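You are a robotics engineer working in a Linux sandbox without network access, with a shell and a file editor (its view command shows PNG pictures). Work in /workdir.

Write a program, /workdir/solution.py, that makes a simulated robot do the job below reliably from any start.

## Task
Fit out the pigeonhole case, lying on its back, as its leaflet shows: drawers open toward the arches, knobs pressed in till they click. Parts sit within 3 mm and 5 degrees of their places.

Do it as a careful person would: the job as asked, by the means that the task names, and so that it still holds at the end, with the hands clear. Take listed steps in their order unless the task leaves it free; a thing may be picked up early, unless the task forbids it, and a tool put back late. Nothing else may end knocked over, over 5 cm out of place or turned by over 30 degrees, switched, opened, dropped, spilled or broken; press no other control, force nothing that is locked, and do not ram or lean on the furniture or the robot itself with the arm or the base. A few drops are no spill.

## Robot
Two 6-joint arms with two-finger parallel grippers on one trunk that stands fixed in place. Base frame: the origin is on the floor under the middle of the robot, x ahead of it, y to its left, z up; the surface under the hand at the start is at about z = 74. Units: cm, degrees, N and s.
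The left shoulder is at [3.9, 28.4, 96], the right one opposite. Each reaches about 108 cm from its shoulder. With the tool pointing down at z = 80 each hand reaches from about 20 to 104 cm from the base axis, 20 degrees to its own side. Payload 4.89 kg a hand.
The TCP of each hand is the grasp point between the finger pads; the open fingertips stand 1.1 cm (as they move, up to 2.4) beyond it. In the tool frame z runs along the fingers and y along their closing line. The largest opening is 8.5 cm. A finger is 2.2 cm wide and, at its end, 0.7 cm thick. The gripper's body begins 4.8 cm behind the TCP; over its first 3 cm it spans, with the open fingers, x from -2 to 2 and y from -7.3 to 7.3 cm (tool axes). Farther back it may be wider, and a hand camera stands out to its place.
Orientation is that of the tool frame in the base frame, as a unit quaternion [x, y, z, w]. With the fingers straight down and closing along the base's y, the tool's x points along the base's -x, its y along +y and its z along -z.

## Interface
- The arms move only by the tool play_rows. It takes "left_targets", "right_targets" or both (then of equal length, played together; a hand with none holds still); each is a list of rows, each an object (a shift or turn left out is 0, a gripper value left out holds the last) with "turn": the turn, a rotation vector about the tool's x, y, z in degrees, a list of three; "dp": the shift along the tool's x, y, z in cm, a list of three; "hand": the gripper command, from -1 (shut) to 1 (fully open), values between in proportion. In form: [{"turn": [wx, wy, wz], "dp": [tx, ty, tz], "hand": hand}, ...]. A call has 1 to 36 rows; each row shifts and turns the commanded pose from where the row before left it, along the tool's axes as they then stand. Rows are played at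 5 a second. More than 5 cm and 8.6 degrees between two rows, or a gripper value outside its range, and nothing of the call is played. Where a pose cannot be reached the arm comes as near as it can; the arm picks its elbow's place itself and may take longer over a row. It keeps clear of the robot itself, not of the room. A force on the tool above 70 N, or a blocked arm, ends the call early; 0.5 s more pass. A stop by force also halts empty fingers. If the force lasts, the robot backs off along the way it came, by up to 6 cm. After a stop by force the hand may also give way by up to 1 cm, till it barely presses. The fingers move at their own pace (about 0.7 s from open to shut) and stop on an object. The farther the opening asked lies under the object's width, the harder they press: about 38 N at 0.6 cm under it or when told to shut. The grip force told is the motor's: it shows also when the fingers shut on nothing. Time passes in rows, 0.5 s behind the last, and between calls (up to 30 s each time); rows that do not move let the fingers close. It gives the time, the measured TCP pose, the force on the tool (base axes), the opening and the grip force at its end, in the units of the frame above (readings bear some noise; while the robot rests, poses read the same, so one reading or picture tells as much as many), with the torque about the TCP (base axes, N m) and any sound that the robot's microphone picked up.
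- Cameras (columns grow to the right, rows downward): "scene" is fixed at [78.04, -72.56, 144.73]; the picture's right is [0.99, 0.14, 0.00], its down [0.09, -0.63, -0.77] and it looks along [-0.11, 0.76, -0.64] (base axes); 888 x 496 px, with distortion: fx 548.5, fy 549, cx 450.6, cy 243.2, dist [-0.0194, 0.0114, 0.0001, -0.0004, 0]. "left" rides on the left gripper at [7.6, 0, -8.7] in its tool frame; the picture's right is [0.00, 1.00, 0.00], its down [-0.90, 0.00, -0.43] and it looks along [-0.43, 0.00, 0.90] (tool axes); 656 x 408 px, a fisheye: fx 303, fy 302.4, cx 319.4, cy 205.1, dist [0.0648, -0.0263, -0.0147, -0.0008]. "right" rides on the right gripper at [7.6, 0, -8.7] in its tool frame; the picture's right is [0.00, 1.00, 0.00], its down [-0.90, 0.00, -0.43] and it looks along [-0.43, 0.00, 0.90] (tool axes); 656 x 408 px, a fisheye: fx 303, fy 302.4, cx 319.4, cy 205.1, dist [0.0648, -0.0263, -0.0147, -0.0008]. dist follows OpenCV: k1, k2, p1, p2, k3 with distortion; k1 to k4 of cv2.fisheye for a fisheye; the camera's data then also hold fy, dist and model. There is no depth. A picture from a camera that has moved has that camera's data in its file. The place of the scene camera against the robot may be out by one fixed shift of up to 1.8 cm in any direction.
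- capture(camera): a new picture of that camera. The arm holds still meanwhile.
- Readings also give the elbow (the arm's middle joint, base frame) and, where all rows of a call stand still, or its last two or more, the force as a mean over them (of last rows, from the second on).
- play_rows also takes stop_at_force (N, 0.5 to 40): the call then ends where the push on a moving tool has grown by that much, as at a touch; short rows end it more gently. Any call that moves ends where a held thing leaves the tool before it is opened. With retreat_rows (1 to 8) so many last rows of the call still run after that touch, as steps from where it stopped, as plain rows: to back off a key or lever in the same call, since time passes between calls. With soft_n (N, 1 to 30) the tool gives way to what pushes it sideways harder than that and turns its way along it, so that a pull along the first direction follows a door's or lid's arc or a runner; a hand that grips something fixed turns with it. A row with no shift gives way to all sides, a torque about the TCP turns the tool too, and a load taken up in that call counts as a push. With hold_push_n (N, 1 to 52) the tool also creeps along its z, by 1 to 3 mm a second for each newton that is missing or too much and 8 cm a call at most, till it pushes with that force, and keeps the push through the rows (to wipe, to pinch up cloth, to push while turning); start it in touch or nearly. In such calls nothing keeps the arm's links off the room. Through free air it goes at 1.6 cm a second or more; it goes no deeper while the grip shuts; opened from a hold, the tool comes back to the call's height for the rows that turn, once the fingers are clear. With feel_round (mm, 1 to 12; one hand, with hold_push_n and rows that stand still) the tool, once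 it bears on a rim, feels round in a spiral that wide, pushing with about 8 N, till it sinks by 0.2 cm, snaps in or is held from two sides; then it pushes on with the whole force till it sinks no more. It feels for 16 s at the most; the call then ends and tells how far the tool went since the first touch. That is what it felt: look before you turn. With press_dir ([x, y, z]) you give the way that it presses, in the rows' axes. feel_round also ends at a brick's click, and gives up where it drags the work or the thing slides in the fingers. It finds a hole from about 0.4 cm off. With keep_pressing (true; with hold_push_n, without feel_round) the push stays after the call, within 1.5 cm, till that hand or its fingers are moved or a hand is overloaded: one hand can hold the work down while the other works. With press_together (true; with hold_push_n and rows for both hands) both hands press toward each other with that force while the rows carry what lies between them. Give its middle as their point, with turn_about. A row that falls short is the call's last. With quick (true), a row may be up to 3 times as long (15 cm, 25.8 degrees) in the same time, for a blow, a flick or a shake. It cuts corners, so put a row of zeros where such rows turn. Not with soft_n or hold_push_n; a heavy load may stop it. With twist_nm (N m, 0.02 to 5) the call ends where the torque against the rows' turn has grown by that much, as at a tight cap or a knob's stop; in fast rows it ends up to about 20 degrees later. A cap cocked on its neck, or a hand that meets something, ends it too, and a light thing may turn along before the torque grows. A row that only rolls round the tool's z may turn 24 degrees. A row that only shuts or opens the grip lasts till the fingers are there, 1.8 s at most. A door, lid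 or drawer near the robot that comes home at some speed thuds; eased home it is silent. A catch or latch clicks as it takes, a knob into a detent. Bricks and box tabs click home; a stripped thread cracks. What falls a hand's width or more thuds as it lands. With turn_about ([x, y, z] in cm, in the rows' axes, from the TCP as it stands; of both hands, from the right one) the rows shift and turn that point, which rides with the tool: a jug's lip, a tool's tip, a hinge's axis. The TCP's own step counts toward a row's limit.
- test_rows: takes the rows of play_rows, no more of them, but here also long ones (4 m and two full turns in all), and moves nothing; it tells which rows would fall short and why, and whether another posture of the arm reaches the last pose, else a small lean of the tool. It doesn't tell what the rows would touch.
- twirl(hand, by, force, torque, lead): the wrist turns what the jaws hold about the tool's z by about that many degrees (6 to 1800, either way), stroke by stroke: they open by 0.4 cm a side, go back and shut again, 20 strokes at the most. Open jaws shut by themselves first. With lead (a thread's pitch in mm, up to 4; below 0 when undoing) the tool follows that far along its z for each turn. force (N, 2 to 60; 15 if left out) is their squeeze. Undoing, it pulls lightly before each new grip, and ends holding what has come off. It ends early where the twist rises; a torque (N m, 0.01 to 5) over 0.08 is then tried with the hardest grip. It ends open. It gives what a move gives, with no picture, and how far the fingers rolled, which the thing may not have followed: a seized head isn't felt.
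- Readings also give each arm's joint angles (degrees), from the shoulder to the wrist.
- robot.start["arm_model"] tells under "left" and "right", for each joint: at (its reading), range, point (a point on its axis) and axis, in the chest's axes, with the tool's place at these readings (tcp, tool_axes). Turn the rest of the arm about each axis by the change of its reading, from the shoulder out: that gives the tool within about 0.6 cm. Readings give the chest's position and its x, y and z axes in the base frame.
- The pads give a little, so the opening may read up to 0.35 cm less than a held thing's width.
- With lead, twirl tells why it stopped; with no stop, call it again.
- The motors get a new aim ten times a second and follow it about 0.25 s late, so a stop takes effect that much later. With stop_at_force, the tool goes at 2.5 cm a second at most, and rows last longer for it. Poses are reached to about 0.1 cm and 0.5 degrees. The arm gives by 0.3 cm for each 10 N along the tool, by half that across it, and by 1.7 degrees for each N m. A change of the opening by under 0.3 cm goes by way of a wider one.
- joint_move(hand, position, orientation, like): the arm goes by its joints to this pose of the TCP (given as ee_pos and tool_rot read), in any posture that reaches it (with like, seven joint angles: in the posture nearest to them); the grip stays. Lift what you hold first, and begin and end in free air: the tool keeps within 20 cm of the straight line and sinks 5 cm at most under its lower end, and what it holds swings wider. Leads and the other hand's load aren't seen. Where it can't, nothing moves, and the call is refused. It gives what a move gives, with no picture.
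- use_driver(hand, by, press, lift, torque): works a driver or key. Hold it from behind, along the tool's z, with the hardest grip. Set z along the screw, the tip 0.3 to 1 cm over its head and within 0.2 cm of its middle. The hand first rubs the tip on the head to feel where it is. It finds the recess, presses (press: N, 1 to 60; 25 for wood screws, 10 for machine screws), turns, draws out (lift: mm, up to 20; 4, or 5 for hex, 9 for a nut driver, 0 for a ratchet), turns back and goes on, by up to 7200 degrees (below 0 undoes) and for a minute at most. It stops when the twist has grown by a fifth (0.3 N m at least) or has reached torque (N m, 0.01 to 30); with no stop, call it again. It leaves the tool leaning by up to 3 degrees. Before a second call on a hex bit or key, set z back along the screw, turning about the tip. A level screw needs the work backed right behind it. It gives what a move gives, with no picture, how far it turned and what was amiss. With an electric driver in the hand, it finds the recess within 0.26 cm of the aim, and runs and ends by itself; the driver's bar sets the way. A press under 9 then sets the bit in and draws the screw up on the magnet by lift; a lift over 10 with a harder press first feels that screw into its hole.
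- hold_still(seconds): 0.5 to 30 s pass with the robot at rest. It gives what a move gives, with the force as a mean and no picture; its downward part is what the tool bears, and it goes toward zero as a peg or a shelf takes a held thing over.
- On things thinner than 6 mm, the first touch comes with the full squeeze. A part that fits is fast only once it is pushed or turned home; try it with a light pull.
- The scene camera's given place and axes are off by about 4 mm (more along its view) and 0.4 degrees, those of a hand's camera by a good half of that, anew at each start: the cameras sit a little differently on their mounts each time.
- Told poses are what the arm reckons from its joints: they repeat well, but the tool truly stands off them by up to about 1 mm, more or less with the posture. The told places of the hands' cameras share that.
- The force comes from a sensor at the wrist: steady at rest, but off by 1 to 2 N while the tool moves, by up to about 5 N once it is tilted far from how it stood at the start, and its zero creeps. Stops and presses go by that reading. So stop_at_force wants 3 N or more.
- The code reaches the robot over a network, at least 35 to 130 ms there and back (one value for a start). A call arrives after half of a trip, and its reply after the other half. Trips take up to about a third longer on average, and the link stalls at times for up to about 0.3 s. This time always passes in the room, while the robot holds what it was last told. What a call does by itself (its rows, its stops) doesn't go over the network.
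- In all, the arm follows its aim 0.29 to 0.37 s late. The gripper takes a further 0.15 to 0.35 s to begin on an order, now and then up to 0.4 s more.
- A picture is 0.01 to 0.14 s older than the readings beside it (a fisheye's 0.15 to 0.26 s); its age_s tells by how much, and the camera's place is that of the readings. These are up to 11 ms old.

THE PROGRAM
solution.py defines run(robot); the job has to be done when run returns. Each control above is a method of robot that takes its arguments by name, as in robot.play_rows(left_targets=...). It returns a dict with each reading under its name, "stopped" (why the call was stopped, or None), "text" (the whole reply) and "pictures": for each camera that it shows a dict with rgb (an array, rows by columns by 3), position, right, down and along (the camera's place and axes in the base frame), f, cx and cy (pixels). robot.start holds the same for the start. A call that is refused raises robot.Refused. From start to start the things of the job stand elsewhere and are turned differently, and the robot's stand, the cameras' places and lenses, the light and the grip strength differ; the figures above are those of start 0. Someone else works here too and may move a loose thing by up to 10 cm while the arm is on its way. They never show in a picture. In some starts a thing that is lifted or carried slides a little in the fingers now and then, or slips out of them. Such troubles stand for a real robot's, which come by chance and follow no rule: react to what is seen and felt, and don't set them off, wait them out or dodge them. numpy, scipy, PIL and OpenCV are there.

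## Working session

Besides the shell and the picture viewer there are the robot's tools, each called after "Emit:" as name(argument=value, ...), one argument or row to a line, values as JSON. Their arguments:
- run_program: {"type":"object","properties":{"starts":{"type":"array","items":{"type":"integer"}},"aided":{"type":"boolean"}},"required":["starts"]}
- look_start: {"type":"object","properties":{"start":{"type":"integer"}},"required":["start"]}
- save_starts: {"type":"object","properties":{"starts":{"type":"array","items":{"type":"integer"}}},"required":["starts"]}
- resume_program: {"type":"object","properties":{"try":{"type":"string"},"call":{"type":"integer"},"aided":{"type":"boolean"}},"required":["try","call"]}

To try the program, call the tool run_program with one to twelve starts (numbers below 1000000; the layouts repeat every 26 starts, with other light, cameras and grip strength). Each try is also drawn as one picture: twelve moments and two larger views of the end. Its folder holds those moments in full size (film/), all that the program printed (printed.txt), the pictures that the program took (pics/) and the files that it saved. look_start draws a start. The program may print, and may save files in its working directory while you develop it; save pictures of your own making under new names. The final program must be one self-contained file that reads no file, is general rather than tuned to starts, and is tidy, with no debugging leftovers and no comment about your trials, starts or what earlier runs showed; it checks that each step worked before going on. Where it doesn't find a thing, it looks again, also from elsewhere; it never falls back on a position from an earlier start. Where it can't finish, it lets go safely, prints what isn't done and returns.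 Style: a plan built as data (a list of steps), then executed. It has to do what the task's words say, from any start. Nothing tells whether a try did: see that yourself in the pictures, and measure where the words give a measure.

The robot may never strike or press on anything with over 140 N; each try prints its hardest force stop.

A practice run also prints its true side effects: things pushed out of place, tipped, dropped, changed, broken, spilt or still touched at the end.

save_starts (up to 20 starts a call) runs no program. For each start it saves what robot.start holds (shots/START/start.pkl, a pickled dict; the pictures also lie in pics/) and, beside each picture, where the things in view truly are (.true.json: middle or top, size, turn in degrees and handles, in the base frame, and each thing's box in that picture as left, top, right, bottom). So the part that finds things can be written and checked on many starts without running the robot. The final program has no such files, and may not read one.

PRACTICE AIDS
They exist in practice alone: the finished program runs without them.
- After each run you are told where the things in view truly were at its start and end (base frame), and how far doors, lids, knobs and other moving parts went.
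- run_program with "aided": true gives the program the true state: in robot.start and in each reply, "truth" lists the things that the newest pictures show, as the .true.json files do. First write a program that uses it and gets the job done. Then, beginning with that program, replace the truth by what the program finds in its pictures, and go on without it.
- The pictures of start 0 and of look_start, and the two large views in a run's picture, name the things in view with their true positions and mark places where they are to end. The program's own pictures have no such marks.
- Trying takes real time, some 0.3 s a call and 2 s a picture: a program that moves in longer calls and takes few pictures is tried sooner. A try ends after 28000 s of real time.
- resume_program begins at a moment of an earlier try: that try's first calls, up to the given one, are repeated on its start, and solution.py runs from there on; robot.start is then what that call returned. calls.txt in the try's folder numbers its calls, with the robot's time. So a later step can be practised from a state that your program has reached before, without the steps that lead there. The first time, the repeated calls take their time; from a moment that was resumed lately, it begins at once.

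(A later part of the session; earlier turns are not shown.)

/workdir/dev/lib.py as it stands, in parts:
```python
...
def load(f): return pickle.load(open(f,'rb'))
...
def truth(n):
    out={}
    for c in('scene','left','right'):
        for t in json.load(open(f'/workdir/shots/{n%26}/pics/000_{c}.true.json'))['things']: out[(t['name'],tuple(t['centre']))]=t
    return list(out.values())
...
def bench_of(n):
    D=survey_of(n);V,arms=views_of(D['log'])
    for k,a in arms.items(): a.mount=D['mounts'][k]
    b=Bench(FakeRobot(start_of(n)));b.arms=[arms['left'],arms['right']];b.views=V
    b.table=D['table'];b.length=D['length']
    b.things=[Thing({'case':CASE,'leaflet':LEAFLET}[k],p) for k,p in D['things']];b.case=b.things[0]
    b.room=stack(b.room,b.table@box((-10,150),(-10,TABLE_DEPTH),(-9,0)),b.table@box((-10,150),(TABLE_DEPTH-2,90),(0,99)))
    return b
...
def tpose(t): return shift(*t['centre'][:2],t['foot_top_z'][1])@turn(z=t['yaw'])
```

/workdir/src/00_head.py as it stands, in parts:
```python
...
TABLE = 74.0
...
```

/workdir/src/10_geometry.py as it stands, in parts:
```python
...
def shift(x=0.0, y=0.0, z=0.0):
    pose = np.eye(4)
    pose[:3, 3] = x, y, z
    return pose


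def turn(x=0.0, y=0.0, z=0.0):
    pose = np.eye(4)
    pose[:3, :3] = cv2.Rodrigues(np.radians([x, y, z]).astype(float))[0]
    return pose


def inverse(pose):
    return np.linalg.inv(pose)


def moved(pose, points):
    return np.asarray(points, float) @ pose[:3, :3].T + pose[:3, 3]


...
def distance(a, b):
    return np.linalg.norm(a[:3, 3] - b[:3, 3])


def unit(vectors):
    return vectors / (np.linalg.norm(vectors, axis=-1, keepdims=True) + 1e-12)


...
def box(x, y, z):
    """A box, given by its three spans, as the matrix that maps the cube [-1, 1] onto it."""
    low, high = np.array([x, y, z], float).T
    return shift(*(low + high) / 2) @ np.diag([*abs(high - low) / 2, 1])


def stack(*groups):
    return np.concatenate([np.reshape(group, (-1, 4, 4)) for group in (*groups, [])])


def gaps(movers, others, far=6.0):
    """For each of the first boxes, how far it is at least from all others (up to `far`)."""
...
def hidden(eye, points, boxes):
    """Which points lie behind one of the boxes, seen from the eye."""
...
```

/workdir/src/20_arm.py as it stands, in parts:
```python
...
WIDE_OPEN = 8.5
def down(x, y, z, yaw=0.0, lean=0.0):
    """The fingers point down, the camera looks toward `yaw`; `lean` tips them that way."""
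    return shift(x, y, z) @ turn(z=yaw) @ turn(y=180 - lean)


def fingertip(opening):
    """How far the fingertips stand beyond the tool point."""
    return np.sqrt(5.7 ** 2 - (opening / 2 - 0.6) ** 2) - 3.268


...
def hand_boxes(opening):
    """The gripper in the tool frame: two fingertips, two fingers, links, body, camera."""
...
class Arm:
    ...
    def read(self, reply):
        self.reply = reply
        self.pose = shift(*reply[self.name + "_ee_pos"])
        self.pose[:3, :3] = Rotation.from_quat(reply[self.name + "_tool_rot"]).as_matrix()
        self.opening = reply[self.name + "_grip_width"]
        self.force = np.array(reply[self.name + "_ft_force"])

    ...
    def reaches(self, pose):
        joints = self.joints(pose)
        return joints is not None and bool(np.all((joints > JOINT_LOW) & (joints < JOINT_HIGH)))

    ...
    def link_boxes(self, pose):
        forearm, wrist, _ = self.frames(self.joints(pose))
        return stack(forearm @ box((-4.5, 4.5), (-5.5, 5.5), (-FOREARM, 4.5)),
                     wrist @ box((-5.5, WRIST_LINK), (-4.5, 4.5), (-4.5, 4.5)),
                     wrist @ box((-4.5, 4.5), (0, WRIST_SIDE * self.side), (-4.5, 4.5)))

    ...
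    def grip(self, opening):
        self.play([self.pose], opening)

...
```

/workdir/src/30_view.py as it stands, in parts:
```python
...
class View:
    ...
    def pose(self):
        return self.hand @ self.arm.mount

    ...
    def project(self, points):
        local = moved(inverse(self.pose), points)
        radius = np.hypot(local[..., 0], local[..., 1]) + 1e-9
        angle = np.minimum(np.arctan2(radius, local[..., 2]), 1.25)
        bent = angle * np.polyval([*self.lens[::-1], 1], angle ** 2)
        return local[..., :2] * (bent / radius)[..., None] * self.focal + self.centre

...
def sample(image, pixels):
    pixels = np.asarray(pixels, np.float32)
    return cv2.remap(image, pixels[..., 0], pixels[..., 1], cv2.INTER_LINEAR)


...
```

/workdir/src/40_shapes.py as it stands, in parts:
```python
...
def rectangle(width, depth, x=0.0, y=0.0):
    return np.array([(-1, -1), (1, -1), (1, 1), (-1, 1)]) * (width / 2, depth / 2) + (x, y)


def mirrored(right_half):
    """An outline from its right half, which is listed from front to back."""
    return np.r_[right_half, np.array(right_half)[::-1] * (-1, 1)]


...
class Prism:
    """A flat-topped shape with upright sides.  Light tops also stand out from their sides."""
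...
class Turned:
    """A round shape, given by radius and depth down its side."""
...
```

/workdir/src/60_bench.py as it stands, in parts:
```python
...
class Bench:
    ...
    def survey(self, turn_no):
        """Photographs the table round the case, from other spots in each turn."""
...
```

View /workdir/pics/a.png

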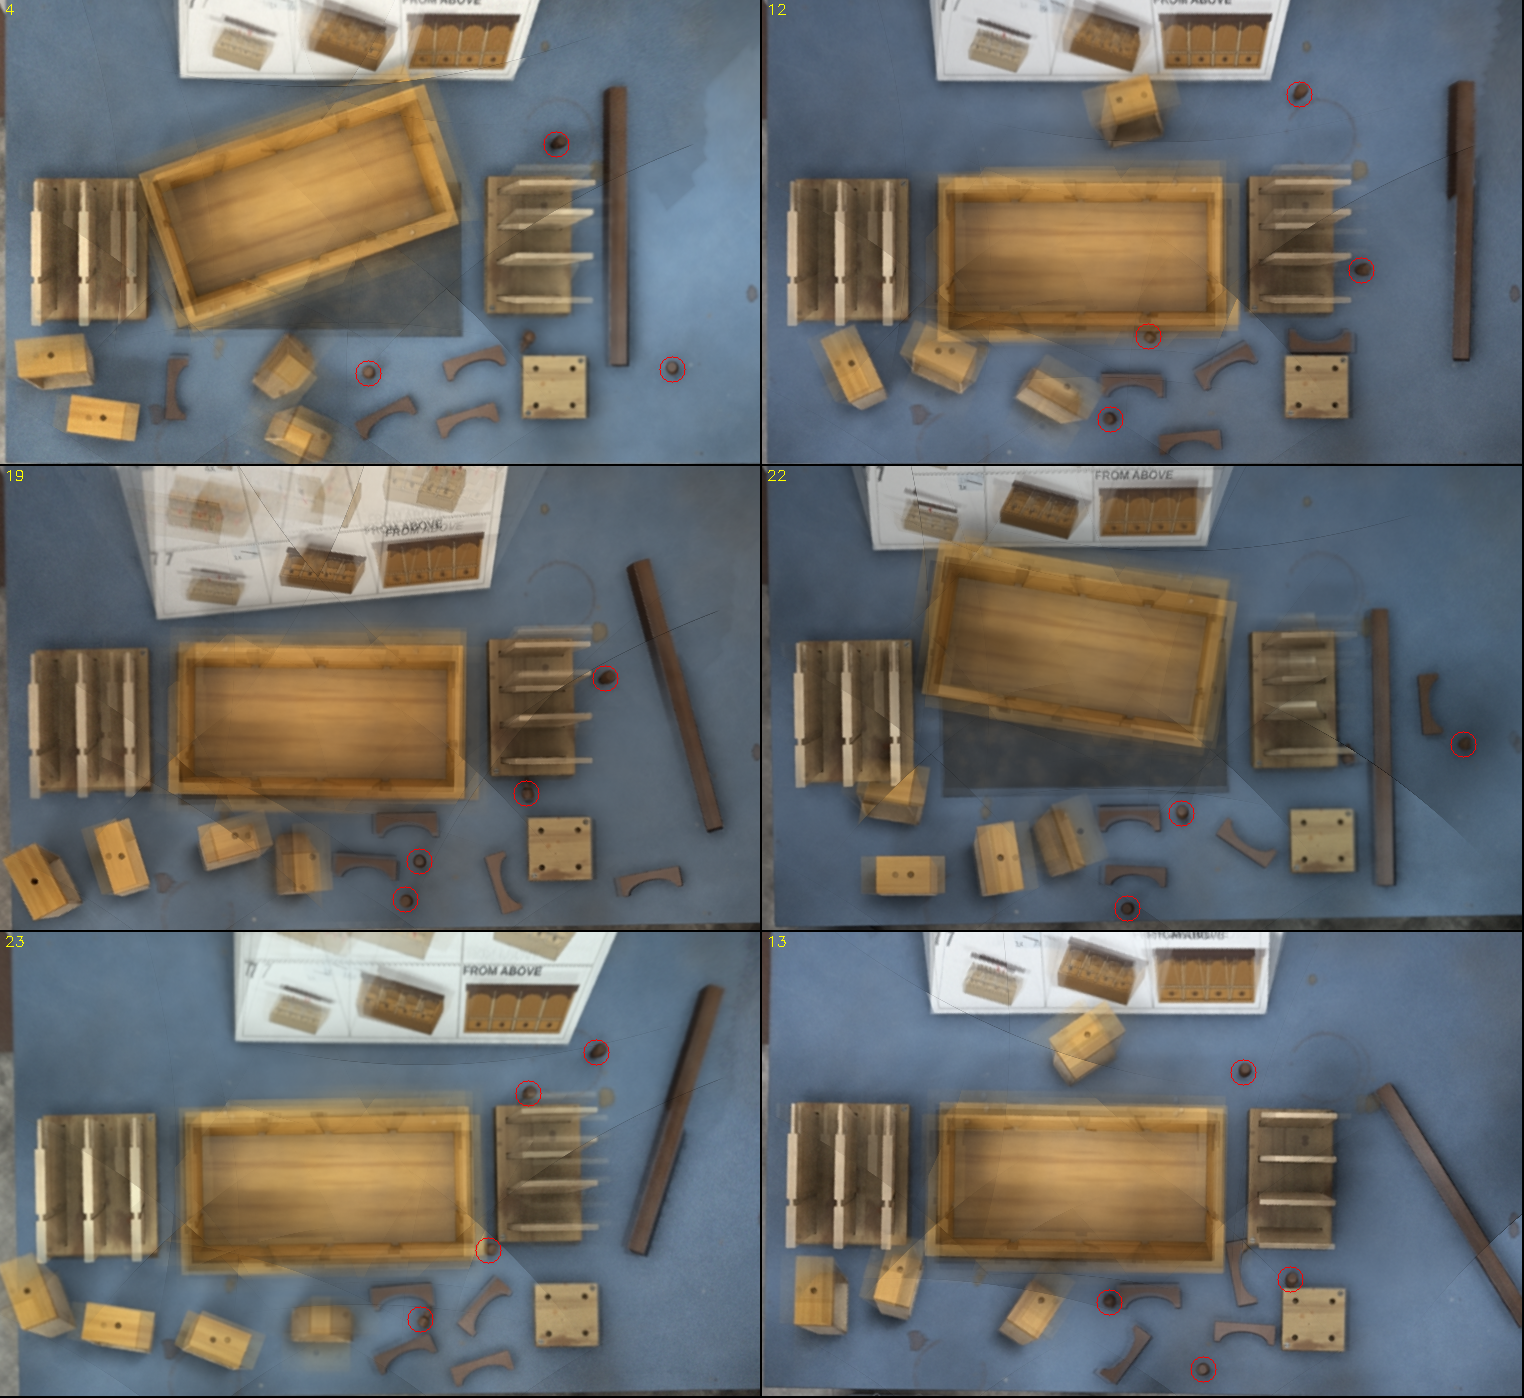

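```bash
cd /workdir
cat > src/50_parts.py <<'EOF'
# --------------------------------------------------------------- the case and its parts
# In the case's frame, y points from the drawers to the arches.

RIM = TABLE + 9.3
TABLE_DEPTH = 70
GROOVES = (-8.2, 0.0, 8.2)
BAYS = (-12.3, -4.1, 4.1, 12.3)


@dataclass(eq=False)
class Kind:
    """A kind of thing: its shape, how it looks on the table and how it may be held."""
    name: str
    shape: object
    boxes: np.ndarray
    top: float = 0.0            # the height of its top where it waits
    colour: object = None
    score: float = 0.0          # the least match that counts as found
    count: int = 1
    period: int = 180           # turned by this much it is the same again
    rack: tuple = None          # the size of the rack that it waits in
    grips: tuple = ()
    entry: float = 0.0          # how far over its place it first meets the case
    flush: bool = False         # its place has no room for the fingers


@dataclass(eq=False)
class Thing:
    kind: Kind
    pose: np.ndarray
    fitted: bool = False

    @property
    def boxes(self):
        return self.pose @ self.kind.boxes


@dataclass
class Grip:
    """Where the fingertips take a part, in the part's frame."""
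    width: float
    depth: float
    yaw: float = 0.0
    x: float = 0.0
    y: float = 0.0
    cost: float = 0.0

    @property
    def opening(self):
        return min(WIDE_OPEN, self.width + 1.4)

    def hold(self, flip, lean):
        """The tool's pose; leant, its fingertips' lower corners keep the depth."""
        z = 1.1 * np.sin(np.radians(abs(lean))) - self.depth
        return down(self.x, self.y, z, self.yaw + flip, lean) @ shift(z=-fingertip(self.width))


def block(width, depth, height, x=0.0, y=0.0, top=0.0):
    return box((x - width / 2, x + width / 2), (y - depth / 2, y + depth / 2), (top - height, top))


def plain(name, width, depth, height, light=True, **facts):
    return Kind(name, Prism([rectangle(width, depth)], height, light=light),
                stack(block(width, depth, height)), **facts)


CASE_OPENING = mirrored([
    (0.55, -7.6), (0.55, -7.2), (7.65, -7.2), (7.65, -7.6), (8.75, -7.6), (8.75, -7.2),
    (15.9, -7.2), (15.9, -3.2), (16.2, -3.2), (16.2, -2.5), (15.9, -2.5), (15.9, 4.15),
    (16.2, 4.15), (16.2, 6.8), (8.75, 6.8), (8.75, 7.2), (7.65, 7.2), (7.65, 6.8),
    (0.55, 6.8), (0.55, 7.2)])
DIVIDER_TOP = mirrored([(0.5, -7.3), (0.5, -3.0), (0.2, -3.0), (0.2, -2.3), (0.5, -2.3),
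                        (0.5, 4.35), (0.2, 4.35), (0.2, 7.3)])
ARCH = [(3.1 * np.cos(angle), 1.3 * np.sin(angle) - 1.3) for angle in np.radians(range(84, 0, -13))]
VALANCE_TOP = mirrored([*ARCH, (3.13, -1.3), (3.85, -1.3), (3.85, 1.3)])
KNOB_SIDE = [(0, 0), (0.57, 0), (0.72, -0.2), (0.78, -0.55), (0.72, -0.95), (0.5, -1.35),
             (0.52, -1.9), (0.25, -1.9), (0.25, -2.7), (0, -2.7)]

CASE = Kind("case", Prism([rectangle(34, 16.8), CASE_OPENING[::-1]], 0, 0.4),
            stack(block(34, 1.2, 9, y=-7.8), block(34, 1.6, 9, y=7.6),
                  block(1.1, 16.8, 9, x=-16.45), block(1.1, 16.8, 9, x=16.45),
                  block(34, 16.8, 0.5, top=-8.5),
                  *[block(0.5, 0.5, 0.8, x, 7.6, 0.8) for x in (-12.3, 12.3)]))
LEAFLET = Kind("leaflet", None, stack(turn(x=60) @ box((-22, 22), (0, 31), (-1, 0.5)),
                                      box((-22, 22), (14, 24), (0, 24))))
HOLDER = plain("knob holder", 7.8, 7.8, 1.4, top=1.4, colour=lit_wood, score=0.33, period=90)
DIVIDER = Kind("divider", Prism([DIVIDER_TOP], 8.5), stack(block(1, 14.6, 8.5)),
               top=8.9, colour=lit_wood, score=0.38, count=3, period=360, rack=(14.1, 17.6),
               grips=(Grip(1.0, 2.6, 90),), entry=8.5)
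SLAT = plain("slat", 7.7, 0.6, 8.5, top=8.9, colour=lit_wood, score=0.4, count=4,
             rack=(10.7, 17.1), grips=(Grip(0.6, 2.6),), entry=8.5)
DRAWER = plain("drawer", 7.0, 3.8, 8.5, top=8.5, colour=lit_wood, score=0.3, count=4, period=360,
               grips=(Grip(7.0, 1.3, 90), Grip(3.8, 1.1, cost=1)), entry=8.5, flush=True)
KNOB = Kind("knob", Turned(KNOB_SIDE), stack(block(1.5, 1.5, 1.9), block(0.5, 0.5, 2.7)),
            top=2.7, colour=walnut, score=0.95, count=4, period=15,
            grips=tuple(Grip(1.55, 1.5, yaw) for yaw in range(0, 180, 15)), entry=0.8)
VALANCE = Kind("valance", Prism([VALANCE_TOP], 0.9, 0.2, light=False),
               stack(block(7.7, 1.3, 0.9, y=0.65), *[block(1.5, 2.6, 0.9, x) for x in (-3.1, 3.1)]),
               top=0.9, colour=walnut, score=1.0, count=4, period=360,
               grips=(Grip(1.3, 0.5, y=0.65), Grip(7.7, 0.5, 90),
                      *[Grip(2.6, 0.5, x=x, cost=1.5) for x in (-3.3, 3.3)]), entry=0.9, flush=True)
CORNICE = plain("cornice", 34.6, 2.15, 1.4, light=False, top=1.4, colour=walnut, score=0.85,
                grips=tuple(Grip(2.15, 1.05, x=x, cost=abs(x) / 3) for x in (0, -4, 4)), entry=0.8)

# The leaflet's steps: the kind of part, and where the top of each belongs in the case.
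PLAN = [
    (DIVIDER, [shift(x, -0.2) for x in GROOVES]),
    (SLAT, [shift(x, -2.85) for x in BAYS]),
    (DRAWER, [shift(x, -5.2) for x in BAYS]),
    (KNOB, [shift(x, -5.2, 1.9) for x in BAYS]),
    (VALANCE, [shift(x, 5.48) for x in BAYS]),
    (CORNICE, [shift(0, 7.6, 1.4)]),
]


EOF
cat > dev/t15.py <<'EOF'
exec(open('/workdir/dev/lib.py').read())
KN={k.name:k for k in(CASE,LEAFLET,HOLDER,DIVIDER,SLAT,DRAWER,KNOB,VALANCE,CORNICE)}
K={'grooved divider':DIVIDER,'shelf slat':SLAT,'stamp drawer':DRAWER,'arched valance':VALANCE}
def world(n):
    b=bench_of(n);b.things=[];b.unknown=stack();r=0;b.active=b.arms[0]
    for k,p in load(f'/workdir/dev/found{n}.pkl'):
        if k=='rack': kind=Kind('rack',None,stack(block(*(DIVIDER,SLAT)[r].rack,1.9,top=-7)));r+=1
        else: kind=KN[k]
        if kind is DRAWER: p=min([tpose(t) for t in truth(n) if 'drawer' in t['name']],key=lambda q:distance(p,q))
        b.things.append(Thing(kind,p))
    b.case=b.things[0];return b
LEANS=(0,10,-10,20,-20,30,-30,40,-40,50,-50)
def room(b,arm,pose,grip,obst):
    if not arm.reaches(pose) or not arm.reaches(shift(z=3)@pose): return -1
    hand=stack(pose@hand_boxes(round(grip.opening,1)),pose@hand_boxes(round(grip.width,1))[:2])
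    return min(gaps(hand,obst).min(),gaps(arm.link_boxes(pose),obst).min()-1.5)
if __name__=='__main__':
  for n in map(int,sys.argv[1:]):
    b=world(n);txt=[]
    for kind,slots in PLAN:
        parts=[t for t in b.things if t.kind is kind]
        opts=[(a,g,l,g.hold(f,l)) for a in b.arms for g in kind.grips for f in(0,180) for l in LEANS]
        fixed=stack(b.room[:1],b.room[2:])
        pick=np.array([[room(b,a,t.pose@h,g,stack(fixed,*[o.boxes for o in b.things if o is not t])) for a,g,l,h in opts] for t in parts])
        place=[]
        for s in slots:
            obst=stack(fixed,*[o.boxes for o in b.things if o.kind is not kind],*[b.case.pose@o@kind.boxes for o in slots if o is not s])
            place.append([max(room(b,a,b.case.pose@s@shift(z=(g.depth+.25)*kind.flush)@turn(z=f)@h,g,obst) for f in range(0,360,max(kind.period,90))) for a,g,l,h in opts])
        place=np.array(place);L=np.array([abs(o[2]) for o in opts])
        row=[]
        for i,t in enumerate(parts):
            c=''
            for j in range(len(slots)):
                ok=(pick[i]>.25)&(place[j]>.15);c+=str(L[ok].min()//10) if ok.any() else '-'
            if set(c)=={'-'}: c+=f'[{L[pick[i]>.25].min()//10 if (pick[i]>.25).any() else round(pick[i].max(),2)}]'
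            row.append(c)
        txt.append(' '.join(row))
        for t in parts: b.things.remove(t)
        b.things+=[Thing(kind,b.case.pose@s,True) for s in slots]
    print(n,' | '.join(txt),flush=True)
EOF
export OMP_NUM_THREADS=1 OPENBLAS_NUM_THREADS=1; time (python dev/t15.py $(seq 0 12) > /tmp/a.txt 2>&1 & python dev/t15.py $(seq 13 24) > /tmp/b.txt 2>&1; wait); cat /tmp/a.txt /tmp/b.txt
```

```text
0 000 000 000 | 1111 0000 0000 0000 | 0000 0000 0000 0000 | 0000 0000 1111 2222 | 0000 0000 1111 0000 | 0
1 000 000 000 | 0000 ----[0.24] 1111 0000 | 0000 0000 0000 0000 | 0000 0000 0000 3333 | 0000 0000 0000 0000 | 0
2 000 000 000 | 0000 1111 0000 0000 | 0000 0000 0000 0000 | 0000 0000 ----[0.0] 1111 | 0000 0000 0000 0000 | -[3]
3 000 000 000 | 0000 0000 0000 0000 | 0000 0000 0000 0000 | 1111 0000 0000 0000 | 0000 0000 0000 0000 | 0
4 000 000 000 | 3333 2111 2100 2100 | 0000 0000 0000 0000 | 2100 0000 3333 | 0000 0000 0000 0000 | 1
5 000 000 000 | 0000 0000 0000 0000 | 0000 0000 0000 0000 | 0000 0000 2222 0000 | 0000 0000 0000 1111 | 0
6 000 000 000 | 0000 0000 0000 0000 | 0000 0000 0000 0000 | 0000 0000 0000 0000 | 0000 0000 0000 2002 | 0
7 000 000 000 | 0000 0000 0000 0000 | 0000 0000 0000 0000 | 0000 1111 3333 3333 | 0000 0022 0000 1111 | 0
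8 111 000 000 | 1111 1111 0000 0111 | 0000 0000 0000 0000 | 0000 0000 0000 0000 | 0000 0000 0000 0000 | 3
9 000 000 000 | 1111 1111 0000 0000 | 0000 0000 0000 0000 | 0000 0000 0000 0000 | 0000 0000 ----[5] 0000 | -[0]
10 000 000 000 | 0000 0000 0000 0000 | 0000 0000 0000 0000 | 0000 0000 1111 0000 | 0011 0001 1111 0000 | 0
11 000 000 000 | 1111 0000 0000 0000 | 0000 0000 0000 0000 | 0000 0000 0000 0000 | 0000 0000 0000 0000 | -[1]
12 000 000 000 | 2222 0000 0000 0000 | 0000 0000 0000 0000 | 0000 0000 3333 1111 | 0000 0000 0000 0000 | 2
13 000 000 000 | 0000 0000 0000 0000 | 0000 0000 0000 0000 | 0000 1111 1111 2222 | 0000 0000 0000 1001 | 0
14 000 000 000 | ----[0.22] 0000 1111 0000 | 0000 0000 0000 0000 | 0000 0000 1111 1111 | 0000 0000 0000 ----[3] | 0
15 000 000 000 | 1111 0000 0000 0000 | 0000 0000 0000 0000 | 0000 0000 0000 4444 | 0000 0000 3333 0000 | -[-1]
16 ---[-0.23] 000 000 | 1111 0000 1111 0111 | 0000 0000 0000 0000 | 1122 0000 0000 0000 | 0000 0000 0000 0000 | 1
17 000 000 000 | 1111 0000 0000 0000 | 0000 0000 0000 0000 | 0000 0000 0000 1111 | 0000 0000 0000 0000 | 4
18 000 000 000 | 0000 0000 0000 0000 | 0000 0000 0000 0000 | 0000 1111 2222 3333 | 0000 0000 0000 0000 | 0
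19 000 000 000 | 0000 0000 0000 0000 | 0000 0000 0000 0000 | 0000 0000 1111 0000 | 0000 0000 0000 0000 | 1
20 000 000 000 | 1111 1111 1111 0000 | 0000 0000 0000 0000 | 0000 0000 0000 0000 | 0000 0000 0000 0000 | 0
21 000 000 000 | 1111 1111 0000 0000 | 0000 0000 0000 0000 | 0000 0000 0000 0000 | 0000 0000 0000 0000 | -[-1]
22 000 000 000 | 1111 0000 0000 0000 | 0000 0000 0000 0000 | 0000 1111 0000 | 0000 0000 0000 -211 | -[0]
23 000 000 000 | 2222 0000 0000 0000 | 0000 0000 0000 0000 | ----[0.08] 3333 4444 0000 | 0000 0000 0000 0000 | 2
24 000 000 000 | 0000 0000 0000 0000 | 0000 0000 0000 0000 | 0000 1111 3333 4444 | 0000 0000 0000 0000 | 0
real	2m9.800s
user	4m6.292s
sys	0m0.468s
```

```bash
cd /workdir && python - <<'EOF'
p='src/50_parts.py';s=open(p).read()
s=s.replace('''        z = 1.1 * np.sin(np.radians(abs(lean))) - self.depth
        return down(self.x, self.y, z, self.yaw + flip, lean) @ shift(z=-fingertip(self.width))
''','''        ahead = 1.1 * np.sin(np.radians(lean))
        return (shift(self.x, self.y, abs(ahead) - self.depth) @ turn(z=self.yaw + flip)
                @ down(ahead, 0, 0, lean=lean) @ shift(z=-fingertip(self.width)))
''')
open(p,'w').write(s)
EOF
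cat > dev/t16.py <<'EOF'
src=open('/workdir/dev/t15.py').read().split("if __name__")[0];exec(src)
names='tip tip fin fin lnk lnk lnk2 lnk2 palm body cam'.split()
for n,kind,i in((1,SLAT,1),(14,SLAT,0),(16,DIVIDER,0),(2,KNOB,2),(23,KNOB,0),(24,KNOB,3),(15,KNOB,3),(7,KNOB,3),(4,SLAT,0)):
    b=world(n)
    if kind is KNOB: b.things=[t for t in b.things if t.kind not in(DIVIDER,SLAT,DRAWER)]
    t=[t for t in b.things if t.kind is kind][i];others=[o for o in b.things if o is not t]
    print(n,kind.name,t.pose[:3,3],'in case',moved(inverse(b.case.pose),t.pose[:3,3]),[(o.kind.name,gaps(t.boxes,o.boxes).min().round(2)) for o in others if gaps(t.boxes,o.boxes).min()<2.5])
    R=[]
    for a in b.arms:
      for g in kind.grips:
        for f in(0,180):
          for l in LEANS:
            p=t.pose@g.hold(f,l)
            if a.reaches(p):
                H=p@hand_boxes(round(g.opening,1));G=np.array([gaps(H,o.boxes) for o in others]);j,k=np.unravel_index(G.argmin(),G.shape)
                R.append((round(G.min(),2),a.name,g.yaw+f,l,names[k],others[j].kind.name))
    print('   ',*[tuple(map(str,r)) for r in sorted(R,reverse=True)[:3]])
EOF
python dev/t16.py | tr -d "'"
```

```text
1 slat [96.17 -7.14 82.82] in case [26.28  7.93 -0.48] [(rack, np.float64(-1.52))]
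    (0.24, left, 180.0, -30, lnk, slat) (0.24, left, 0.0, 30, lnk, slat) (0.01, right, 180.0, -40, lnk2, slat)
14 slat [96.17 -7.15 82.8 ] in case [26.27  7.99 -0.5 ] [(rack, np.float64(-1.54))]
    (0.22, left, 180.0, -30, lnk, slat) (0.22, left, 0.0, 30, lnk, slat) (-0.01, right, 180.0, -40, lnk2, slat)
16 divider [52.3  33.65 82.97] in case [19.08  9.19 -0.33] [(case, np.float64(1.72)), (rack, np.float64(-1.52))]
    (-0.23, right, 90, 40, fin, case) (-0.23, right, 90, 30, fin, case) (-0.23, right, 90, 20, fin, case)
2 knob [83.1  10.23 76.44] in case [19.72  0.98 -6.86] [(case, np.float64(1.96)), (rack, np.float64(0.38))]
    (0.05, left, 180, 10, fin, rack) (0.05, left, 0, -10, fin, rack) (0.0, left, 180, 0, fin, rack)
23 knob [94.3  -0.52 76.6 ] in case [25.2  11.36 -6.7 ] [(rack, np.float64(0.71))]
    (0.47, right, 270, -30, fin, rack) (0.47, right, 90, 30, fin, rack) (0.46, right, 270, -40, fin, rack)
24 knob [110.08 -34.07  76.57] in case [-50.59   2.    -6.73] []
    (6.0, right, 255, -40, tip, case) (6.0, right, 255, -50, tip, case) (6.0, right, 240, -40, tip, case)
15 knob [95.96  2.49 76.44] in case [19.28 19.63 -6.86] [(valance, np.float64(2.44))]
    (1.22, right, 300, -40, tip, valance) (1.22, right, 120, 40, tip, valance) (1.2, right, 300, -50, fin, valance)
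7 knob [ 50.52 -69.5   76.59] in case [32.72  0.54 -6.71] [(rack, np.float64(0.4))]
    (0.28, right, 180, 40, tip, rack) (0.28, right, 0, -40, tip, rack) (0.25, right, 180, -40, fin, rack)
4 slat [96.16 -7.16 82.91] in case [-27.85   7.62  -0.39] [(rack, np.float64(-1.45))]
    (0.31, left, 180.0, -30, lnk, slat) (0.31, left, 0.0, 30, lnk, slat) (0.01, right, 180.0, -40, lnk, slat)
```

```bash
cd /workdir && cat > dev/t17.py <<'EOF'
src=open('/workdir/dev/t15.py').read().split("if __name__")[0];exec(src)
# drawer open side metric
def side_votes(views,pose,blockers):
    out=[]
    xs,zs=np.meshgrid(np.linspace(-2.7,2.7,7),np.linspace(-1.3,-7.9,12))
    for side in(1,-1):
        P=moved(pose,np.dstack([xs,0*xs+1.9*side,zs]))
        for v in views:
            f=side*unit(moved(inverse(pose),v.eye)-[0,1.9*side,-4])[1]
            px=v.project(P)
            ok=(sample(v.usable,px)>.99)&~hidden(v.eye,P.reshape(-1,3),blockers).reshape(xs.shape)
            if f>.12 and ok.mean()>.6:
                L=sample(v.tones,px)[...,2]
                out.append((side,f,ok.mean(),L[ok].std(),np.polyfit(-zs[ok],L[ok],1)[0]*6.6,np.linalg.norm(v.eye-pose[:3,3])))
    return out
R=[];cnt=[]
for n in range(25):
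    b=world(n)
    for t in b.things:
        if t.kind is DRAWER:
            o=side_votes(b.views[2:],t.pose,stack(*[x.boxes for x in b.things if x is not t]));R+=o;cnt.append(sum(x[1]>.2 for x in o))
R=np.array(R);print(np.bincount(cnt))
for lo,hi in((.12,.2),(.2,.3),(.3,.45),(.45,1)):
    for s in(1,-1):
        r=R[(R[:,0]==s)&(R[:,1]>lo)&(R[:,1]<=hi)]
        print(lo,s,len(r),'std',np.percentile(r[:,3],[0,5,50,95,100]),'slope',np.percentile(r[:,4],[0,5,50,95,100]))
EOF
time python dev/t17.py
```

```text
[ 1  1  6  7  8 14 15 12  6  7  7  6  7  1  0  0  1  0  0  0  1]
0.12 1 58 std [0.07 0.08 0.21 0.38 0.45] slope [-0.17 -0.04  0.31  0.92  1.08]
0.12 -1 41 std [0.04 0.05 0.1  0.18 0.24] slope [-0.47 -0.42 -0.22 -0.08  0.02]
0.2 1 79 std [0.06 0.13 0.3  0.49 0.5 ] slope [-0.2   0.02  0.62  1.32  1.57]
0.2 -1 56 std [0.06 0.07 0.11 0.2  0.23] slope [-0.67 -0.56 -0.3  -0.15 -0.01]
0.3 1 128 std [0.14 0.25 0.44 0.59 0.69] slope [-0.05  0.49  1.22  1.67  2.01]
0.3 -1 93 std [0.04 0.09 0.12 0.23 0.24] slope [-0.7  -0.62 -0.34 -0.18 -0.05]
0.45 1 198 std [0.13 0.34 0.46 0.59 0.64] slope [0.19 0.61 1.12 1.64 2.24]
0.45 -1 136 std [0.08 0.11 0.14 0.23 0.28] slope [-0.79 -0.69 -0.38 -0.29 -0.13]
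real	0m14.894s
user	0m14.502s
sys	0m0.432s
```

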